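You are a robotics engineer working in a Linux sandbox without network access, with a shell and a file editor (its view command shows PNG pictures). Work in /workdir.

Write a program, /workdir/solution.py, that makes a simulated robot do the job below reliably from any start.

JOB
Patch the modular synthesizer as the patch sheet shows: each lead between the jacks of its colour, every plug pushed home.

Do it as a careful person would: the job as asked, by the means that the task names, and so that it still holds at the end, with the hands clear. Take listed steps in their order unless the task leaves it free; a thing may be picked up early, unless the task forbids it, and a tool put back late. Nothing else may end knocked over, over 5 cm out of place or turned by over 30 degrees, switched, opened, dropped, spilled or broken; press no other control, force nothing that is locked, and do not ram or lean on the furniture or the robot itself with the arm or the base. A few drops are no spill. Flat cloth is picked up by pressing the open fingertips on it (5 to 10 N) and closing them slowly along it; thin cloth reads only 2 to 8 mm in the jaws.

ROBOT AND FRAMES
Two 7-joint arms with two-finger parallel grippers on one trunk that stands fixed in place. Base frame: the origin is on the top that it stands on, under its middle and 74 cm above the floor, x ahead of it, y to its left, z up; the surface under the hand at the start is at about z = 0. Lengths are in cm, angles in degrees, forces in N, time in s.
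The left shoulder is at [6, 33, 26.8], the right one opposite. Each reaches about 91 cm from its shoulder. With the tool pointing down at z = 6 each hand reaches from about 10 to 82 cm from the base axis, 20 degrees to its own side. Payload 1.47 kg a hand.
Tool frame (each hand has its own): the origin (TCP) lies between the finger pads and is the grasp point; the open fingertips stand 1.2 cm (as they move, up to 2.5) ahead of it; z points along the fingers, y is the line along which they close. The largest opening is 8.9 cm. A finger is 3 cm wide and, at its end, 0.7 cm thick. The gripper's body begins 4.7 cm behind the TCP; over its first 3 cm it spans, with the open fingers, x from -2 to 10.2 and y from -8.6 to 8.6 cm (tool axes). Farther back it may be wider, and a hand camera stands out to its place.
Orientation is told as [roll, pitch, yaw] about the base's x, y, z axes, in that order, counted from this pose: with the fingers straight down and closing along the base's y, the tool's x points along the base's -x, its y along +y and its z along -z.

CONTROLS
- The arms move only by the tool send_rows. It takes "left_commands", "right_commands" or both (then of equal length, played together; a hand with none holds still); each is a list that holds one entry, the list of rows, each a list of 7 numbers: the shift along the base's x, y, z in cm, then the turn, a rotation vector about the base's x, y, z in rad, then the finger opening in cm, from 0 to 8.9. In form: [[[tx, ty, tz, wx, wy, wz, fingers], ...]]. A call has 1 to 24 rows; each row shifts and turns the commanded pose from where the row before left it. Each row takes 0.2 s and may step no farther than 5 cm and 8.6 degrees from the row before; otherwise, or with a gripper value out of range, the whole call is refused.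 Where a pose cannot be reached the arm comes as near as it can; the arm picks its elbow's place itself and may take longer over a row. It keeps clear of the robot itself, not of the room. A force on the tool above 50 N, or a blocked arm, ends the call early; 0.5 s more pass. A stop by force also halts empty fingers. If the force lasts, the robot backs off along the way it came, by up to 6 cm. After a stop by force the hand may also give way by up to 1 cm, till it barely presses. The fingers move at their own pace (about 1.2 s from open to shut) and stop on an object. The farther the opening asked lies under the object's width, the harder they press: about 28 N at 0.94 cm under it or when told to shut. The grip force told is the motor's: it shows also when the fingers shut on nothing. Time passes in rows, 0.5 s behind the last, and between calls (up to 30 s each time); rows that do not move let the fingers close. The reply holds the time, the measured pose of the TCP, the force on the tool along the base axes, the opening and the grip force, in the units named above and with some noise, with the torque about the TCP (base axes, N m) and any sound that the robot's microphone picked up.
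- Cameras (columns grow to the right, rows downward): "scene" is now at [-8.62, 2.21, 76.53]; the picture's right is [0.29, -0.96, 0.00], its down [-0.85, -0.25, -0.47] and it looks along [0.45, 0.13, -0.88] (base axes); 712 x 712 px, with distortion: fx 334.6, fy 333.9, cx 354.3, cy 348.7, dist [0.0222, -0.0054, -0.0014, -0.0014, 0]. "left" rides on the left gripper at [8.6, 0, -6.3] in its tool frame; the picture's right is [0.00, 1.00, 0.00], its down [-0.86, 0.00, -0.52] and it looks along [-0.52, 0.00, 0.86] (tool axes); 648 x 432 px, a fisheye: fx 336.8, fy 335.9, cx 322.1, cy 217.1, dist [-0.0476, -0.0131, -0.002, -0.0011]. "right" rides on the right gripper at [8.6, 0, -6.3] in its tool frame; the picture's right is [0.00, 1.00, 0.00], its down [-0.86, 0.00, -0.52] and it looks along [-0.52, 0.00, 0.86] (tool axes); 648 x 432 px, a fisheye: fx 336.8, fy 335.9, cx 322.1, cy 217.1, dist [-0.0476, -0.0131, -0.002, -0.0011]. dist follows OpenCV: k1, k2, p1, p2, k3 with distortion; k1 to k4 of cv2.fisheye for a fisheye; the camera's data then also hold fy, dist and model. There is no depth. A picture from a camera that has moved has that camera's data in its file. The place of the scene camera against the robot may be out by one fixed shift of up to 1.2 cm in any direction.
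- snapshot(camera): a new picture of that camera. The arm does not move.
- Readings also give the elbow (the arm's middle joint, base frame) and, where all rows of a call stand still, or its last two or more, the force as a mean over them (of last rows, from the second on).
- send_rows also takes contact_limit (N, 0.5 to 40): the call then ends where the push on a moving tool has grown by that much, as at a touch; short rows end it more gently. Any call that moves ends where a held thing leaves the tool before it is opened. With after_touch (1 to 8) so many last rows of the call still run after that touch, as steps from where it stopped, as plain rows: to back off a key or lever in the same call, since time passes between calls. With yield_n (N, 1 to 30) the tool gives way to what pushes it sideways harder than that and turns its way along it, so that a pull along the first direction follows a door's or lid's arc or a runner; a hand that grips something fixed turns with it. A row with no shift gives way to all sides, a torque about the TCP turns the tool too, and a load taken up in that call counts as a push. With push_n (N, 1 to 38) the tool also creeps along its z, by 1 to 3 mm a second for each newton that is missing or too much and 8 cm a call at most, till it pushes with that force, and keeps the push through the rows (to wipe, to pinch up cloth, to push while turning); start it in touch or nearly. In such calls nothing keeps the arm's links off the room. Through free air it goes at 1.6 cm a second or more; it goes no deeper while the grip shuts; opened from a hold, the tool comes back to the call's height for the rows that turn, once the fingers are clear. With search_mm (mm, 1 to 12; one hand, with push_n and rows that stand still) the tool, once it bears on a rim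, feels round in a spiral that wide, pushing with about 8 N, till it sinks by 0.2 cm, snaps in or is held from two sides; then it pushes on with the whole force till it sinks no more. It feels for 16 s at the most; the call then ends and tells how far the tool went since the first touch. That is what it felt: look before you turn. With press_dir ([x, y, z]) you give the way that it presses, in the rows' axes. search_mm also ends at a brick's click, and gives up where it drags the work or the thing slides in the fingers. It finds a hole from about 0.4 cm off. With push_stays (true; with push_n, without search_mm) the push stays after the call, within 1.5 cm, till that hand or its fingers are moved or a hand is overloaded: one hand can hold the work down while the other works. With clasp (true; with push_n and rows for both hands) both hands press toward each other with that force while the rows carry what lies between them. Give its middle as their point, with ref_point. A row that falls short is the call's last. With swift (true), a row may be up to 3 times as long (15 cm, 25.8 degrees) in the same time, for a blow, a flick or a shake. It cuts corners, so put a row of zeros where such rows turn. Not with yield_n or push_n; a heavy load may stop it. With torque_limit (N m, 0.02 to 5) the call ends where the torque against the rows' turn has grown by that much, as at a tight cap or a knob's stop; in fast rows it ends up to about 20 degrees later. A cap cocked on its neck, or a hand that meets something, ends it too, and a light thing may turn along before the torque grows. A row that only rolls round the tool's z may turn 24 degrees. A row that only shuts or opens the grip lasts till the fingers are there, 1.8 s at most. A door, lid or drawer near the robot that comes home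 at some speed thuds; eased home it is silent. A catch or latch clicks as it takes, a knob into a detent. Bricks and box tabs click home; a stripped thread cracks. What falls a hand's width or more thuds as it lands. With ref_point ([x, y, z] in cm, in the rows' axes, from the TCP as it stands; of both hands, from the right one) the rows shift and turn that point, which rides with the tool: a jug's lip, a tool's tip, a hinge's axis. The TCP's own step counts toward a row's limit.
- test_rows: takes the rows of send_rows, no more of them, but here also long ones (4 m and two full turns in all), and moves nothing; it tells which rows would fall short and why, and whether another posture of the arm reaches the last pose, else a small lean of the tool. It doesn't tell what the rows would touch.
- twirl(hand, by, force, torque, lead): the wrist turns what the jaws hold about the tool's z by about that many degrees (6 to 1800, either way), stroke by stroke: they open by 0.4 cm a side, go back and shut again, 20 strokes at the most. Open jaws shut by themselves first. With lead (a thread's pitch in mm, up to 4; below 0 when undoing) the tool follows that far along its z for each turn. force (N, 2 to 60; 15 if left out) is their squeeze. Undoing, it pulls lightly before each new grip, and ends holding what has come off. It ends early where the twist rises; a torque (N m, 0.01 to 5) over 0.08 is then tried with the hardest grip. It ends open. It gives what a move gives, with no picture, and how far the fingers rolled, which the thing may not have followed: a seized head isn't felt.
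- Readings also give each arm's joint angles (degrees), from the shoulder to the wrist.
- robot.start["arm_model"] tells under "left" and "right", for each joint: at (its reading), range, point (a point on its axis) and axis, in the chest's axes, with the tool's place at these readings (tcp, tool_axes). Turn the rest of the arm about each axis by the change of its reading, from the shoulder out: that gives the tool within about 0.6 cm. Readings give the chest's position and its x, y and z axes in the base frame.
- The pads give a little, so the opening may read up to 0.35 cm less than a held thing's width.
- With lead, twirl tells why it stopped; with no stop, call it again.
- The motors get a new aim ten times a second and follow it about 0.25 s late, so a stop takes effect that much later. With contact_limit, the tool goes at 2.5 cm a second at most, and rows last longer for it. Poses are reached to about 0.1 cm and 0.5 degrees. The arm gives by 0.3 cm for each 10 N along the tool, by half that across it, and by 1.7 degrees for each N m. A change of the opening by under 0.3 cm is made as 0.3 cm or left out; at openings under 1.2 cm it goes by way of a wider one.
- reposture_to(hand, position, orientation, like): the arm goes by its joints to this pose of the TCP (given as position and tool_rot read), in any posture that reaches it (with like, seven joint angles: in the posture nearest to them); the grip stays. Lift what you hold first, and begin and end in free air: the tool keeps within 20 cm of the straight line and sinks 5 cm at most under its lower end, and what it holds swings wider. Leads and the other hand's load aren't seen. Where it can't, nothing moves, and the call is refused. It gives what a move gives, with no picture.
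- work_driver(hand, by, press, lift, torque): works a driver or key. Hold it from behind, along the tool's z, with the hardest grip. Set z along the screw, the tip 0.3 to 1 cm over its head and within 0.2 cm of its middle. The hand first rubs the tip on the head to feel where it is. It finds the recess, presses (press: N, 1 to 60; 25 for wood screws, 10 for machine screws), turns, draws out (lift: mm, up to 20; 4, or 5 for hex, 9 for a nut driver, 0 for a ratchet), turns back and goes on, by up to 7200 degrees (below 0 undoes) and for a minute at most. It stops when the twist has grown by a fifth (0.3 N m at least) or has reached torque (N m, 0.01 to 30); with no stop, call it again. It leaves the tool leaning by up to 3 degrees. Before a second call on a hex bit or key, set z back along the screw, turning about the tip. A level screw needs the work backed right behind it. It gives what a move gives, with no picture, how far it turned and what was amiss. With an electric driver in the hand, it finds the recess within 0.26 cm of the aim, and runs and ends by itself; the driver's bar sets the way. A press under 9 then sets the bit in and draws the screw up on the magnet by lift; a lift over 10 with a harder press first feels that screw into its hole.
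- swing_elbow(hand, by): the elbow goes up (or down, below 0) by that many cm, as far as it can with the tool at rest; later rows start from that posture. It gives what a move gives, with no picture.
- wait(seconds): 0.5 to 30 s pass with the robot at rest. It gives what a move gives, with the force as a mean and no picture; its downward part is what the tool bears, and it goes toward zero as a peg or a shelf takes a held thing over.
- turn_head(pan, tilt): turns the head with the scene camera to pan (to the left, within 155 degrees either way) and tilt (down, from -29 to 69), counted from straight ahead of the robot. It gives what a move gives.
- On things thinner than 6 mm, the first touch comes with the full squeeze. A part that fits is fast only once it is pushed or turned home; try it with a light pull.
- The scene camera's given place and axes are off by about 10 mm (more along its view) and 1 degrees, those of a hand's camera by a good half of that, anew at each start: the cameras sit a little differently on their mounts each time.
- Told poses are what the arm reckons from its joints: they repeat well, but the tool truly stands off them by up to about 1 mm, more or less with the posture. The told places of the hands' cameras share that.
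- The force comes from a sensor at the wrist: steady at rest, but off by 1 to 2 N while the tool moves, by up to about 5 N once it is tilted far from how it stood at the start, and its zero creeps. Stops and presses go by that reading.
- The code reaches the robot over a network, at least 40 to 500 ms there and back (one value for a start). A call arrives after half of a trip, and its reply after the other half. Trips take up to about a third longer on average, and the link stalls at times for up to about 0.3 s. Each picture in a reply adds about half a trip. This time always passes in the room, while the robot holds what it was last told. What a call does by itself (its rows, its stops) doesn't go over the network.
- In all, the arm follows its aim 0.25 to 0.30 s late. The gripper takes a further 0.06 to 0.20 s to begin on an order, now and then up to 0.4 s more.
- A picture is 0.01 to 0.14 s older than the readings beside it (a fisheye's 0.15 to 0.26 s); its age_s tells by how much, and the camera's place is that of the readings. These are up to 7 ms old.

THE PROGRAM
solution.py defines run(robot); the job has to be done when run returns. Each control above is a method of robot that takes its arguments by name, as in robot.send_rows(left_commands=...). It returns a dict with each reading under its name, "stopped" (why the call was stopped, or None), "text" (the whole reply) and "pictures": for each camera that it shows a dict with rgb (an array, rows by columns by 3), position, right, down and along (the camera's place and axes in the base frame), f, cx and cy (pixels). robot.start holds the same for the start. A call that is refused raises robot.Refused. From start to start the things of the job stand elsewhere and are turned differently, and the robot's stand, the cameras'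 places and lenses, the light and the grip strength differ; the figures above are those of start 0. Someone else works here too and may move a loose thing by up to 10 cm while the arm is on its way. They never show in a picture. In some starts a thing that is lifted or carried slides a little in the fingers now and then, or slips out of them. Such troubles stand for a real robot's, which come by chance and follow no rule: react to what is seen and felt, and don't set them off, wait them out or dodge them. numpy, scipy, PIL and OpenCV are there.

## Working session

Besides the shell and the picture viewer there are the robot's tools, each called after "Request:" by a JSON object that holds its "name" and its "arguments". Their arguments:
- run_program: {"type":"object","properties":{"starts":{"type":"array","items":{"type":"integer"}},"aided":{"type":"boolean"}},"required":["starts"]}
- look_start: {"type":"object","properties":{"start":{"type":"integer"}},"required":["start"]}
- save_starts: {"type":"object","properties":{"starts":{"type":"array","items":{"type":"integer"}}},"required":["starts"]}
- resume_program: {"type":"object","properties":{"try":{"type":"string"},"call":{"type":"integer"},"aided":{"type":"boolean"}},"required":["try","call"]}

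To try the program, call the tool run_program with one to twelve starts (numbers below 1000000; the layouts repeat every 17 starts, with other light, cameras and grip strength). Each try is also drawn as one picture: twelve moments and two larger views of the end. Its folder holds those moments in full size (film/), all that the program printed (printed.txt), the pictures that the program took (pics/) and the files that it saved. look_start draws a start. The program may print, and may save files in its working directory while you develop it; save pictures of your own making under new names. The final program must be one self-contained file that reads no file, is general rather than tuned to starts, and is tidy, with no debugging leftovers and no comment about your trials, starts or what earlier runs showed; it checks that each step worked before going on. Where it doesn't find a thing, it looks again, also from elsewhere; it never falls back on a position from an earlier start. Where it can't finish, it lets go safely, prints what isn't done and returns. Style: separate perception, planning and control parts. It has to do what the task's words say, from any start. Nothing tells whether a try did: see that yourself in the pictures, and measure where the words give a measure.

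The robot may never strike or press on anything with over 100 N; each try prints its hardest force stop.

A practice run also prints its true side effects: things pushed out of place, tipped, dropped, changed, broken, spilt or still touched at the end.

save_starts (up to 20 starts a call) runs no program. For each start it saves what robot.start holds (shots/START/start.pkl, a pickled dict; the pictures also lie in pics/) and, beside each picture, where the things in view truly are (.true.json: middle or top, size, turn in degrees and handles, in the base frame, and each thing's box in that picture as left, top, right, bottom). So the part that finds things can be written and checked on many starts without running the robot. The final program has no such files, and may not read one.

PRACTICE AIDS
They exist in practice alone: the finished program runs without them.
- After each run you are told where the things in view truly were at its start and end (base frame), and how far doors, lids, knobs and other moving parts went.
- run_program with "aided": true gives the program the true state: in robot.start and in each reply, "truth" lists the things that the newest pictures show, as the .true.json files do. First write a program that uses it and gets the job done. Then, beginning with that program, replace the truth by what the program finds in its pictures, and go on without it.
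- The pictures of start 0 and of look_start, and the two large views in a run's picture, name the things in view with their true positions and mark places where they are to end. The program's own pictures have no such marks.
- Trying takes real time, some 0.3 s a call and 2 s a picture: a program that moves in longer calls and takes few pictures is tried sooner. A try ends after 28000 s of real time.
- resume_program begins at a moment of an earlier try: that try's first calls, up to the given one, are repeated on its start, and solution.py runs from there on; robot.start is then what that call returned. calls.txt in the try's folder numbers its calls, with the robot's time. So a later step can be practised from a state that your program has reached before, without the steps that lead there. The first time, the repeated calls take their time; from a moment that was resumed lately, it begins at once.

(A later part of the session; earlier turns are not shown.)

```bash
cd /workdir; cat src/e_job.py
```

```text
class Scout:
    """Takes the cameras to where the things show, and keeps what is known of them."""

    REST = {"left": (22.0, 72.0, 40.0, -45.0, 0.0), "right": (30.0, -28.0, 40.0, -90.0, 0.0)}
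    OVERVIEWS = [("right", (30.0, -2.0, 38.0, 0.0, 15.0)), ("right", (32.0, 14.0, 40.0, 0.0, 15.0)),
                 ("left", (32.0, 40.0, 40.0, -90.0, 0.0)), ("right", (34.0, 5.0, 42.0, -90.0, 0.0))]
    # Yaw, pitch and distance of views of the jacks; a camera is calibrated by the first four within reach.
    CALIBRATION = {"right": [(0.0, 28.0, 23.0), (-90.0, 5.0, 20.0), (-180.0, -28.0, 19.0), (-215.0, 0.0, 20.0),
                             (-140.0, 15.0, 22.0), (-45.0, 28.0, 23.0)],
                   "left": [(-40.0, 30.0, 23.0), (-100.0, -15.0, 20.0), (-180.0, -28.0, 19.0), (-150.0, -5.0, 22.0),
                            (-70.0, 10.0, 22.0)]}
    # Where to look for a lead: the hand, the place behind and left of the panel's middle, and the yaw.
    SEARCHES = [("right", -1.0, -30.0, 0.0), ("left", -1.0, 30.0, 0.0), ("right", 2.0, -8.0, 0.0),
                ("left", 2.0, 10.0, -60.0), ("right", 12.0, -28.0, 0.0), ("right", -8.0, -14.0, -160.0),
                ("right", 3.0, -50.0, -60.0), ("left", 12.0, 25.0, -40.0), ("right", 15.0, -5.0, -90.0)]
    # Where to look at the patched panel from: the place left of its middle, the yaw and the pitch.
    INSPECTIONS = [(6.0, -95.0, -15.0), (3.0, -150.0, 0.0), (6.0, -150.0, -32.0), (0.0, -205.0, -25.0)]

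    def __init__(self, arms):
        self.arms, self.room = arms, arms.planner.room
        self.panel, self.sheet, self.seated = None, None, {}
        self.last_seen, self.searched = {}, []

    def rest(self, hand):
        pose = np.array(self.REST[hand])
        if self.arms.held[hand] is None and np.linalg.norm(self.arms.pose(hand)[:3] - pose[:3]) > 3.0:
            self.arms.bring(hand, pose)

    def view_from(self, hand, pose):
        """What an empty hand's camera shows from a pose, or None if it cannot get there."""
        if self.arms.held[hand]:
            return None
        if not self.arms.bring(hand, np.array(pose)):
            self.rest(OTHER[hand])
            if not self.arms.bring(hand, np.array(pose)):
                return None
        self.arms.wait(0.5)
        return self.arms.look(hand)

    def place_synth(self, panel):
        self.panel = panel
        self.room.put_synth(panel, self.seated)

    def fitted_to(self, views, panel, mount=None, least=3):
        fitted = fit_panel(views, panel, mount, [jack for jack in JACKS if jack not in self.seated], least)
        return fitted if fitted and modules_agree(views[0], fitted[0]) else None

    def find_synth(self):
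        for hand, pose in self.OVERVIEWS:
            self.rest(OTHER[hand])
            view = self.view_from(hand, pose)
            rough = view and find_panel(view)
            if rough:
                return self.place_synth(rough)
        raise Mishap("the synthesizer was not found")

    def follow_panel(self, views):
        """Finds the panel anew by its pattern; tells if it still stands about where it stood."""
        found = refind_panel(views, self.panel)
        if found is None:
            raise Mishap("the panel does not show")
        moved = found.shift_from(self.panel) > 0.6
        if moved:
            self.place_synth(found)
        return not moved

    def confirm_panel(self, view):
        """Corrects the panel's pose from a close view; tells if it still stands about where it stood."""
        fitted = self.fitted_to([view], self.panel) or self.fitted_to([view], self.panel, least=1)
        if fitted:
            self.place_synth(fitted[0])
        return bool(fitted) or self.follow_panel([view])

    def sheet_views(self):
        for left, yaw in ((-14.0, 0.0), (-24.0, 10.0), (-6.0, -15.0)):
            yield self.view_from("right", np.r_[28.0, self.panel.middle[1] + left, 36.0, yaw, -30.0])
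        self.rest("right")
        yield self.arms.look("scene")

    def read_sheet(self):
        for view in filter(None, self.sheet_views()):
            self.sheet = find_sheet(view, self.panel)
            patch = self.sheet and read_patch(view, self.sheet)
            if patch:
                self.room.put_sheet(self.sheet)
                return patch
        raise Mishap("the patch sheet could not be read")

    def calibration_views(self, hand):
        arms, views = self.arms, []
        targets = [self.panel.point(back, aside * SIDE[hand]) for back, aside in ((0.5, 8.0), (2.0, 12.0), (4.0, 15.0))]
        for angles in self.CALIBRATION[hand]:
            with contextlib.suppress(Mishap):
                poses = [viewing(arms.mounts[hand], target, *angles) for target in targets]
                if len(views) < 4 and any(arms.go(**{hand: pose}) for pose in poses):
                    views.append(arms.look(hand))
        return views

    def calibrate(self, hand):
        """Learns the place and the colour cast of a hand's camera from the jacks, seen from several sides."""
        arms = self.arms
        views = self.calibration_views(hand)
        fitted = len(views) >= 3 and self.fitted_to(views, self.panel, arms.mounts[hand])
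        if not fitted or abs(fitted[0].middle[2] - PANEL_HEIGHT) > 0.35:
            raise Mishap(f"the {hand} camera could not be calibrated")
        self.place_synth(fitted[0])
        arms.mounts[hand], arms.gains[hand] = fitted[1], arms.gains[hand] * neutral_gain(views, fitted[0])

    def survey(self):
        """Finds the synthesizer, gets the cameras ready and gives the patch that the sheet shows."""
        self.room.put("near", [45.0, 20.0, 0.0], np.eye(3), [27.0, 90.0, 14.0])
        self.room.put("far", [75.0, 20.0, 0.0], np.eye(3), [32.0, 90.0, 28.0])
        self.find_synth()
        patch = self.read_sheet()
        del self.room.boxes["near"], self.room.boxes["far"]
        self.calibrate("right")
        self.arms.bring("right", self.search_pose(self.SEARCHES[0]))
        self.calibrate("left")
        return patch

    def search_pose(self, search):
        hand, back, left, yaw = search
        return viewing(self.arms.mounts[hand], self.panel.point(back, left, -4.0), yaw, 35.0, 29.0)

    def looks_at_lead(self, colour):
        """From each fresh look that shows a lead, its lying plugs: the one nearer the middle of its group first."""
        def distance(search):
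            if colour not in self.last_seen:
                return self.searched.count(search)
            return np.linalg.norm((self.panel.point(*search[1:3]) - self.last_seen[colour]) * [0.3, 1.0, 0.0])

        for search in sorted(self.SEARCHES, key=distance):
            view = self.view_from(search[0], self.search_pose(search))
            if view is None:
                continue
            self.searched.append(search)
            seen = {each: find_lying(view, each, self.panel.point(*search[1:3]), 22.0, self.panel, self.sheet)
                    for each in COLOURS if each not in self.seated.values()}
            self.last_seen.update({each: plugs[0].front for each, plugs in seen.items() if plugs})
            if seen[colour]:
                middle = self.panel.point(0.0, 31.0 * np.sign(self.last_seen[colour][1] - self.panel.middle[1]))
                yield sorted(seen[colour], key=lambda plug: abs(plug.front[1] - middle[1]))

    def inspect(self, patch):
        """Looks the panel over and notes jacks that are empty again. Gives the cables, and which show clearly."""
        self.rest("right")
        panel, mount = self.panel, self.arms.mounts["left"]
        with self.room.having("cables", panel.middle, turn(panel.yaw), [11.0, 18.0, 12.0]):
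            views = [self.view_from("left", viewing(mount, panel.point(-1.0, left, 3.0), *angles, 30.0))
                     for left, *angles in self.INSPECTIONS]
        views = list(filter(None, views))
        if len(views) < 3:
            raise Mishap("the panel could not be looked over")
        self.follow_panel(views)
        panel = self.panel
        self.seated = {jack: colour for jack, colour in self.seated.items() if not is_empty(views, panel, jack, colour)}
        self.place_synth(panel)
        traces = {colour: trace_cable(views, colour, np.array([panel.tail(jack) for jack in jacks]))
                  for colour, jacks in patch.items() if all(jack in self.seated for jack in jacks)}
        return ({colour: cable for colour, (cable, _) in traces.items()},
                [colour for colour, (_, is_clear) in traces.items() if is_clear])


class Skills:
    """The steps of patching a lead. Each checks its outcome and raises Mishap if that is not as it should be."""

    def __init__(self, arms, scout):
        self.arms, self.scout, self.planner = arms, scout, arms.planner
        self.tries = dict.fromkeys(HANDS, 0)  # how often each hand has gone to a jack with the grip that it has
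        self.hangs = {}  # how the other plug hangs from each hand's grip, as far as that is known

    def has_good_grip(self, hand):
        return is_usable(self.arms.held[hand]) and self.tries[hand] < 3

    def check_grip(self, hand, colour, view):
        """Corrects the grip by how the plug shows between the fingers; tells if it shows."""
        grip = self.arms.held[hand]
        ends = barrel_ends(view, colour, grip.in_base(*view.tool_frame))
        if ends is not None:
            self.arms.held[hand] = Plug(grip.behind(ends[0]), grip.way)
        return ends is not None

    def close_on(self, hand, colour, plug):
        width = self.arms.fingers(hand, 0.0)
        if not 0.25 < width < 1.6:
            self.arms.fingers(hand, TAKE_OPENING)
            raise Mishap(f"the {hand} hand missed the {colour} plug")
        self.arms.held[hand] = plug.in_tool(*self.arms.frame(hand)) if width > 0.9 else lying_grip(90.0)
        self.tries[hand], self.hangs[hand] = 0, straight_hang(self.arms.held[hand])

    # ---- Picking a lead up

    def pick(self, colour, failures):
        arms, panel = self.arms, self.scout.panel
        plan = next(filter(None, (chosen(pick_plans(self.planner, arms.state(), plugs, panel), failures // 2)
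                                  for plugs in self.scout.looks_at_lead(colour))), None)
        if plan is None:
            raise Mishap(f"no {colour} plug was found within reach")
        hand, aimed, grip, approach = plan
        arms.approach(hand, PICK_OPENING, approach)
        seen = find_lying(arms.look(hand), colour, aimed.front, 6.0, panel, self.scout.sheet)
        plug = min(seen, key=lambda other: np.linalg.norm(other.front - aimed.front), default=None)
        if plug is None or np.linalg.norm(plug.front - aimed.front) > 1.8 or plug.way @ aimed.way < 0.96:
            del self.scout.last_seen[colour]
            raise Mishap(f"the {colour} plug is not where it was")
        arms.lead(hand, [shifted(pick_pose(plug, grip), 1.0 * UP)], 1.5, 0, contact_limit=10.0)
        if not arms.touch(hand, -2.2 * UP, 0.2, 3.0):
            raise Mishap(f"nothing was felt under the {colour} plug")
        place, axes = arms.frame(hand)
        ground = min((place + axes @ corner)[2] for corner in (HEEL, TOE))
        arms.nudge(hand, 0.12 * UP)
        self.close_on(hand, colour, Plug(np.r_[plug.front[:2], min(ground + BARREL_R, plug.front[2] + 0.1)], plug.way))
        if not self.check_grip(hand, colour, arms.look(hand)):
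            arms.fingers(hand, PICK_OPENING)
            raise Mishap(f"the {colour} plug does not show between the fingers")
        arms.lead(hand, [shifted(arms.pose(hand), 6.0 * UP)], 2.0, 0)

    def unplug(self, hand, colour, jack):
        arms, scout = self.arms, self.scout
        plan = unplug_plan(self.planner, arms.state(), hand, jack, scout.panel.jack(jack))
        if plan is None:
            raise Mishap(f"the {hand} hand cannot get at the {colour} plug")
        arms.approach(hand, RELEASE_OPENING, plan[1])
        if not scout.confirm_panel(arms.look(hand)):
            raise Mishap("the jacks do not show where they were")
        plug = Plug(scout.panel.jack(jack), -UP)
        arms.lead(hand, [grasp_pose(plug, upright_grip(), plan[0][3])], 1.5)
        del scout.seated[jack]
        scout.place_synth(scout.panel)
        self.close_on(hand, colour, plug)
        arms.lead(hand, [shifted(arms.pose(hand), 6.0 * UP)], 0.6)

    # ---- Taking its other end

    def hang(self, holder, failures):
        """Holds the lead up so that the other hand can get at its free plug."""
        arms, taker, panel = self.arms, OTHER[holder], self.scout.panel
        arms.raise_elbows([taker])
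        remedies = (lambda: None, lambda: arms.bring(taker, waiting(taker, panel)), lambda: self.scout.rest(taker),
                    lambda: self.set_upright(holder))
        for remedy in remedies[failures > 0:]:
            remedy()
            way = chosen(hang_plans(self.planner, arms.state(), holder, panel, self.hangs[holder]), failures // 2)
            for pose in way or ():
                arms.follow({holder: [pose]}, still=0, calm=True)
            if way:
                return
        raise Mishap("no place was found to hold the lead up")

    def set_upright(self, hand):
        """Lifts a held lead and takes the arm out of an awkward posture."""
        pose = self.arms.pose(hand)
        self.arms.go(**{hand: np.r_[pose[:2], max(pose[2], 24.0), pose[3:]]})
        self.arms.swing(hand, np.array([36.0, self.scout.panel.middle[1] - 33.0, 42.0, 180.0, 0.0]))

    def sight(self, taker, colour, plug, yaw):
        """The hanging plug, seen from two sides by turns till it shows at the same place twice.

        While it does not show it is sought higher up, where a kinked cable would hold it."""
        arms, sightings, last, expected = self.arms, [], None, plug
        for count in range(9):
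            poses = [viewpoints(Plug(each.front, expected.way), yaw)[count % 2] for each in (plug, expected)]
            if count and not any(arms.go(**{taker: pose}) for pose in poses):
                break
            view = arms.look(taker)
            seen = find_hanging(view, colour, plug)
            if seen is None and not sightings:
                if count > 4:
                    break
                plug = Plug(plug.front + 3.5 * UP, plug.way)
                continue
            sightings = sightings[-1:] + [(view, seen)] if seen else []
            now = len(sightings) == 2 and triangulate(sightings, colour)
            if now and last and np.linalg.norm(now.front - last.front) < 0.15:
                return plumbed(now)
            plug, last = now or last or seen or plug, now
        raise Mishap(f"the free {colour} plug does not show hanging still")

    def take_other_end(self, holder, colour, failures):
        arms, taker = self.arms, OTHER[holder]
        self.hang(holder, failures)
        pose = arms.pose(holder)
        plug = free_plug(pose, self.hangs[holder])
        plan = sighting_plan(self.planner, arms.state(), taker, plug)
        if plan:
            arms.approach(taker, TAKE_OPENING, plan[1])
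            plug = self.sight(taker, colour, plug, plan[0])
            self.hangs[holder] = Plug((plug.front - pose[:3]) @ turn(pose[3]), plug.way @ turn(pose[3]))
            plan = take_plan(self.planner, arms.state(), taker, plug, plan[0])
        if plan is None:
            raise Mishap(f"the {taker} hand cannot get at the free {colour} plug")
        arms.follow({taker: plan}, 2.0)
        self.close_on(taker, colour, plug)

    def let_go(self, hand):
        """Lets one of a lead's two held plugs go, so that it hangs from the other hand."""
        arms, keeper = self.arms, OTHER[hand]
        spot = np.array([34.0, self.scout.panel.middle[1] - 33.0, 0.0])
        for height, drop in ((36.0, 0.0), (40.0, 14.0)):
            arms.go(**{keeper: np.r_[spot + height * UP, 180.0 + 20.0 * SIDE[keeper], 0.0],
                       hand: np.r_[spot + [0.0, 16.0 * SIDE[hand], height - drop], 180.0 + 40.0 * SIDE[hand], -20.0]})
        arms.fingers(hand, 4.5)
        arms.go(**{hand: shifted(arms.pose(hand), [0.0, 10.0 * SIDE[hand], 6.0])})

    def lay_down(self, hand):
        """Lowers a held lead onto the table beside the synthesizer, or as far as it can, and lets it go."""
        arms = self.arms
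        pose = np.r_[self.scout.panel.point(2.0, -30.0)[:2], 36.0, 180.0 + 20.0 * SIDE[hand], 0.0]
        if arms.go(**{hand: pose}):
            arms.go(**{hand: shifted(pose, [4.0, -6.0, -29.0])})
        arms.touch(hand, -4.5 * UP, 0.4, 3.0)
        arms.fingers(hand, 4.5)
        arms.go(**{hand: shifted(arms.pose(hand), 15.0 * UP)})

    # ---- Plugging in

    def peck(self, hand, place):
        """Sets the pin down at a place, and gives the height at which it meets something."""
        arms = self.arms
        arms.nudge(hand, place + 0.45 * UP - arms.plug(hand).tip)
        if not arms.touch(hand, -1.5 * UP, 0.16, 6.0):
            raise Mishap("the pin met nothing at the panel")
        return arms.plug(hand).tip[2]

    def feel_grip(self, hand, place):
        """Touches the flat panel with the pin, and gives the height at which that reads.

        A plug that is off along the camera's line of sight looks the same, but touches sooner or later."""
        arms = self.arms
        arms.nudge(hand, place + 1.0 * UP - arms.plug(hand).tip)
        early, grip = self.peck(hand, place) - place[2], arms.held[hand]
        early -= np.clip(early, -TOUCH_SCATTER, TOUCH_SCATTER)
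        sight = unit(grip.front - arms.mounts[hand].place)
        arms.held[hand] = Plug(grip.front + np.clip(early / (sight @ grip.way), -1.5, 1.5) * sight, grip.way)
        return arms.plug(hand).tip[2]

    def press(self, hand, forces):
        """Presses the plug down with these forces in turn, or till it snaps in.

        The hand gives way to the side, and rocks the plug if that wedges."""
        arms, force, since = self.arms, np.zeros(3), len(self.arms.sounds)
        zero = arms.reading(hand, "ft_force")
        for wanted in forces:
            arms.nudge(hand, np.r_[0.02 * force[:2], -np.clip(0.04 * (wanted - force[2]), 0.0, 0.45)])
            if (arms.reading(hand, "ft_force") - zero)[2] > 15.5 and not arms.heard("snap", since):
                arms.rock(hand, arms.plug(hand).behind(-0.9))
            force = arms.reading(hand, "ft_force") - zero
            if arms.heard("snap", since):
                break
        arms.nudge(hand, 0.025 * force[2] * UP)

    def enter(self, hand, place):
        """Tries the pin at the jack and round it till it sinks in."""
        arms, yaw = self.arms, self.arms.pose(hand)[3]
        level = self.feel_grip(hand, place + 0.7 * heading(yaw + 90.0))
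        for offset in search_offsets(yaw):
            arms.nudge(hand, 0.5 * UP)
            if 0.06 < level - self.peck(hand, place + offset) < 0.3:
                self.press(hand, (7.0, 8.0, 8.0))
            if level - arms.plug(hand).tip[2] > 0.3:
                return
        raise Mishap("the pin did not find its jack")

    def push_home(self, hand, colour, place, since):
        """Pushes the plug till it is heard to snap in, with a new grip if it does not."""
        arms = self.arms
        for attempt in range(3):
            if attempt:
                arms.fingers(hand, RELEASE_OPENING)
                plug = Plug(place + 0.5 * UP, -UP)
                pose = grasp_pose(plug, upright_grip(), arms.pose(hand)[3])
                for height in (0.5, 0.0):
                    arms.lead(hand, [shifted(pose, height * UP)], 1.0)
                self.close_on(hand, colour, plug)
            if not arms.heard("snap", since):
                self.press(hand, (13.0, 14.0, 17.0, 18.0, 19.0, 20.0, 22.0, 23.0, 24.0, 25.0))
            if arms.heard("snap", since):
                return
        raise Mishap(f"the {colour} plug did not snap in")

    def withdraw(self, hand, jack):
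        arms = self.arms
        arms.fingers(hand, RELEASE_OPENING)
        pose = backed(arms.pose(hand), 5.0)
        poses = [pose, shifted(pose, [2.0, 5.0 * SIDE[hand], 14.0])]
        if arms.held[OTHER[hand]]:
            poses.append(self.planner.wound(arms.state(), hand, waiting(hand, self.scout.panel)))
        while len(poses) > 1 and not self.planner.trial(arms.state(), {hand: poses}, without=[jack]):
            poses.pop()
        arms.follow({hand: poses}, still=0)

    def insert(self, hand, colour, jack):
        arms, scout, since = self.arms, self.scout, len(self.arms.sounds)
        arms.raise_elbows(each for each in HANDS if arms.held[each])
        ways = chosen(insertion_plans(self.planner, arms.state(), hand, scout.panel.jack(jack)), self.tries[hand])
        self.tries[hand] += 1
        if ways is None:
            raise Mishap(f"the {hand} hand cannot get the {colour} plug to its jack")
        arms.follow(ways)
        view = arms.look(hand)
        if not (self.check_grip(hand, colour, view) and is_usable(arms.held[hand])):
            raise Mishap(f"the {colour} plug does not sit well in the {hand} hand")
        if not scout.confirm_panel(view):
            raise Mishap("the jacks do not show where they were")
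        self.enter(hand, scout.panel.jack(jack))
        self.push_home(hand, colour, scout.panel.jack(jack), since)
        scout.seated[jack] = colour
        scout.place_synth(scout.panel)
        self.withdraw(hand, jack)

    # ---- Keeping the cables off the robot

    def drawing_plan(self, colour, cables, tries):
        others = [cable for each, cable in cables.items() if each != colour]
        plans = drawing_plans(self.planner, self.arms.state(), cables[colour], others, self.scout.panel)
        return chosen((plan for plan in plans if self.arms.in_reach(plan[0], plan[2] + plan[3])), 3 * tries)

    def leave_cable(self, hand, zero):
        """Opens and backs off by feel. While a loop clings, it is given slack and the opening is changed."""
        arms = self.arms
        for wide in (True, False) * 3:
            arms.fingers(hand, widest_opening(self.planner, arms.state(), hand) if wide else RELEASE_OPENING)
            place, axes = arms.frame(hand)
            is_slack = np.linalg.norm(arms.reading(hand, "ft_force") - zero) < 2.5
            if is_slack and not arms.touch(hand, max(27.0 - place[2], 1.0) * unit(UP - axes[:, 2]), 0.9, 2.5):
                return
            arms.touch(hand, 1.2 * unit(arms.reading(hand, "ft_force") - zero + 0.35 * UP), 0.5, 6.0)

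    def draw_back(self, colour, plan):
        """Takes a cable that leans toward an arm's stand and lays it back over the panel."""
        arms = self.arms
        hand, arms.opening[hand], way, (grip, *pull) = plan
        arms.follow({hand: way})
        zero = arms.reading(hand, "ft_force")
        try:
            arms.lead(hand, [grip], 2.0, 0)
            if not 0.15 < arms.fingers(hand, 0.0) < 0.6:
                raise Mishap(f"the {hand} hand did not get the {colour} cable by itself")
            arms.lead(hand, pull, 0.8, 0, contact_limit=3.5)
        finally:
            self.leave_cable(hand, zero)


class Job:
    """Patches lead after lead, choosing each next step by what the hands hold and what is home."""

    STEPS, FAILURES, ROUNDS, DRAWS = 18, 5, 2, 6

    def __init__(self, robot):
        self.planner = Planner(robot.start)
        self.arms = Arms(robot, self.planner)
        self.scout = Scout(self.arms)
        self.skills = Skills(self.arms, self.scout)
        self.patch, self.leaning, self.drawn = {}, [], []

    def succeeds(self, step, *arguments):
        """Does a step; if that fails, tells why and lifts the hands clear of the work."""
        try:
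            step(*arguments)
            return True
        except (Mishap, ValueError) as mishap:
            print(f"Mishap: {mishap}")
        for hand in HANDS:
            with contextlib.suppress(Mishap):
                if self.arms.pose(hand)[2] < 14.0:
                    self.arms.lead(hand, [shifted(self.arms.pose(hand), 7.0 * UP)], 1.5)
        return False

    def survey(self):
        self.patch = self.scout.survey()

    def holding(self):
        return [hand for hand in HANDS if self.arms.held[hand]]

    def empty_jacks(self, colour):
        """From the right to the left, the nearer row first."""
        return sorted((jack for jack in self.patch[colour] if jack not in self.scout.seated), reverse=True)

    def unpatched(self):
        return [colour for colour in lead_order(self.patch) if self.empty_jacks(colour)]

    def filled_jacks(self, colour):
        return [jack for jack in self.patch[colour] if jack in self.scout.seated]

    def step(self, colour, failures):
        holding, empty, home = self.holding(), self.empty_jacks(colour), self.filled_jacks(colour)
        good = [hand for hand in holding if self.skills.has_good_grip(hand)]
        if len(good) == len(empty):
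            self.skills.insert(good[-1], colour, empty[0])
        elif len(holding) == 2:
            self.skills.let_go(next(hand for hand in holding if hand not in good))
        elif home:
            self.skills.unplug(OTHER[holding[0]] if holding else HANDS[1 - failures % 2], colour, home[0])
        elif holding:
            self.skills.take_other_end(holding[0], colour, failures)
        else:
            self.skills.pick(colour, failures)

    def empty_hands(self):
        if len(self.holding()) == 2:
            self.succeeds(self.skills.let_go, "left")
        for hand in self.holding():
            if not self.succeeds(self.skills.lay_down, hand):
                self.succeeds(self.arms.fingers, hand, 4.5)

    def tether(self, colour):
        """Tells the planner of a plug that is home while the lead's other plug is not."""
        home = self.filled_jacks(colour)
        self.planner.anchor = self.scout.panel.tail(home[0]) if len(home) == 1 else None

    def patch_lead(self, colour):
        failures = 0
        self.tether(colour)
        for _ in range(self.STEPS):
            if not self.empty_jacks(colour) or failures == self.FAILURES:
                break
            holding = self.holding()
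            failures = 0 if self.succeeds(self.step, colour, failures) else failures + 1
            if holding:
                self.scout.last_seen[colour] = self.arms.pose(holding[0])[:3]
            self.tether(colour)
        self.empty_hands()
        self.planner.anchor = None

    def look_over(self):
        """Checks the plugs, and lays back the cables that lean toward the robot, the uppermost first."""
        for remaining in range(self.DRAWS, -1, -1):
            cables, clear = self.scout.inspect(self.patch)
            self.leaning = [colour for colour in lead_order(self.patch)[::-1]
                            if colour in clear and stand_gap(self.planner, cables[colour]) < STAND_GAP]
            for colour in sorted(self.leaning, key=self.drawn.count) if remaining else ():
                plan = self.skills.drawing_plan(colour, cables, self.drawn.count(colour))
                if plan:
                    self.succeeds(self.skills.draw_back, colour, plan)
                    self.drawn.append(colour)
                    break
            else:
                return

    def do(self):
        if any(self.succeeds(self.survey) for _ in range(3)):
            for _ in range(self.ROUNDS):
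                for colour in self.unpatched():
                    self.patch_lead(colour)
                if self.succeeds(self.look_over) and not self.unpatched():
                    break
        for hand in HANDS:
            self.succeeds(self.scout.rest, hand)
        if not self.patch:
            print("Not done: no lead is patched.")
        for colour in self.unpatched():
            print(f"Not done: the {colour} lead is not patched.")
        for colour in self.leaning:
            print(f"Not done: the {colour} cable may still touch the robot's stand.")


def run(robot):
    Job(robot).do()
```

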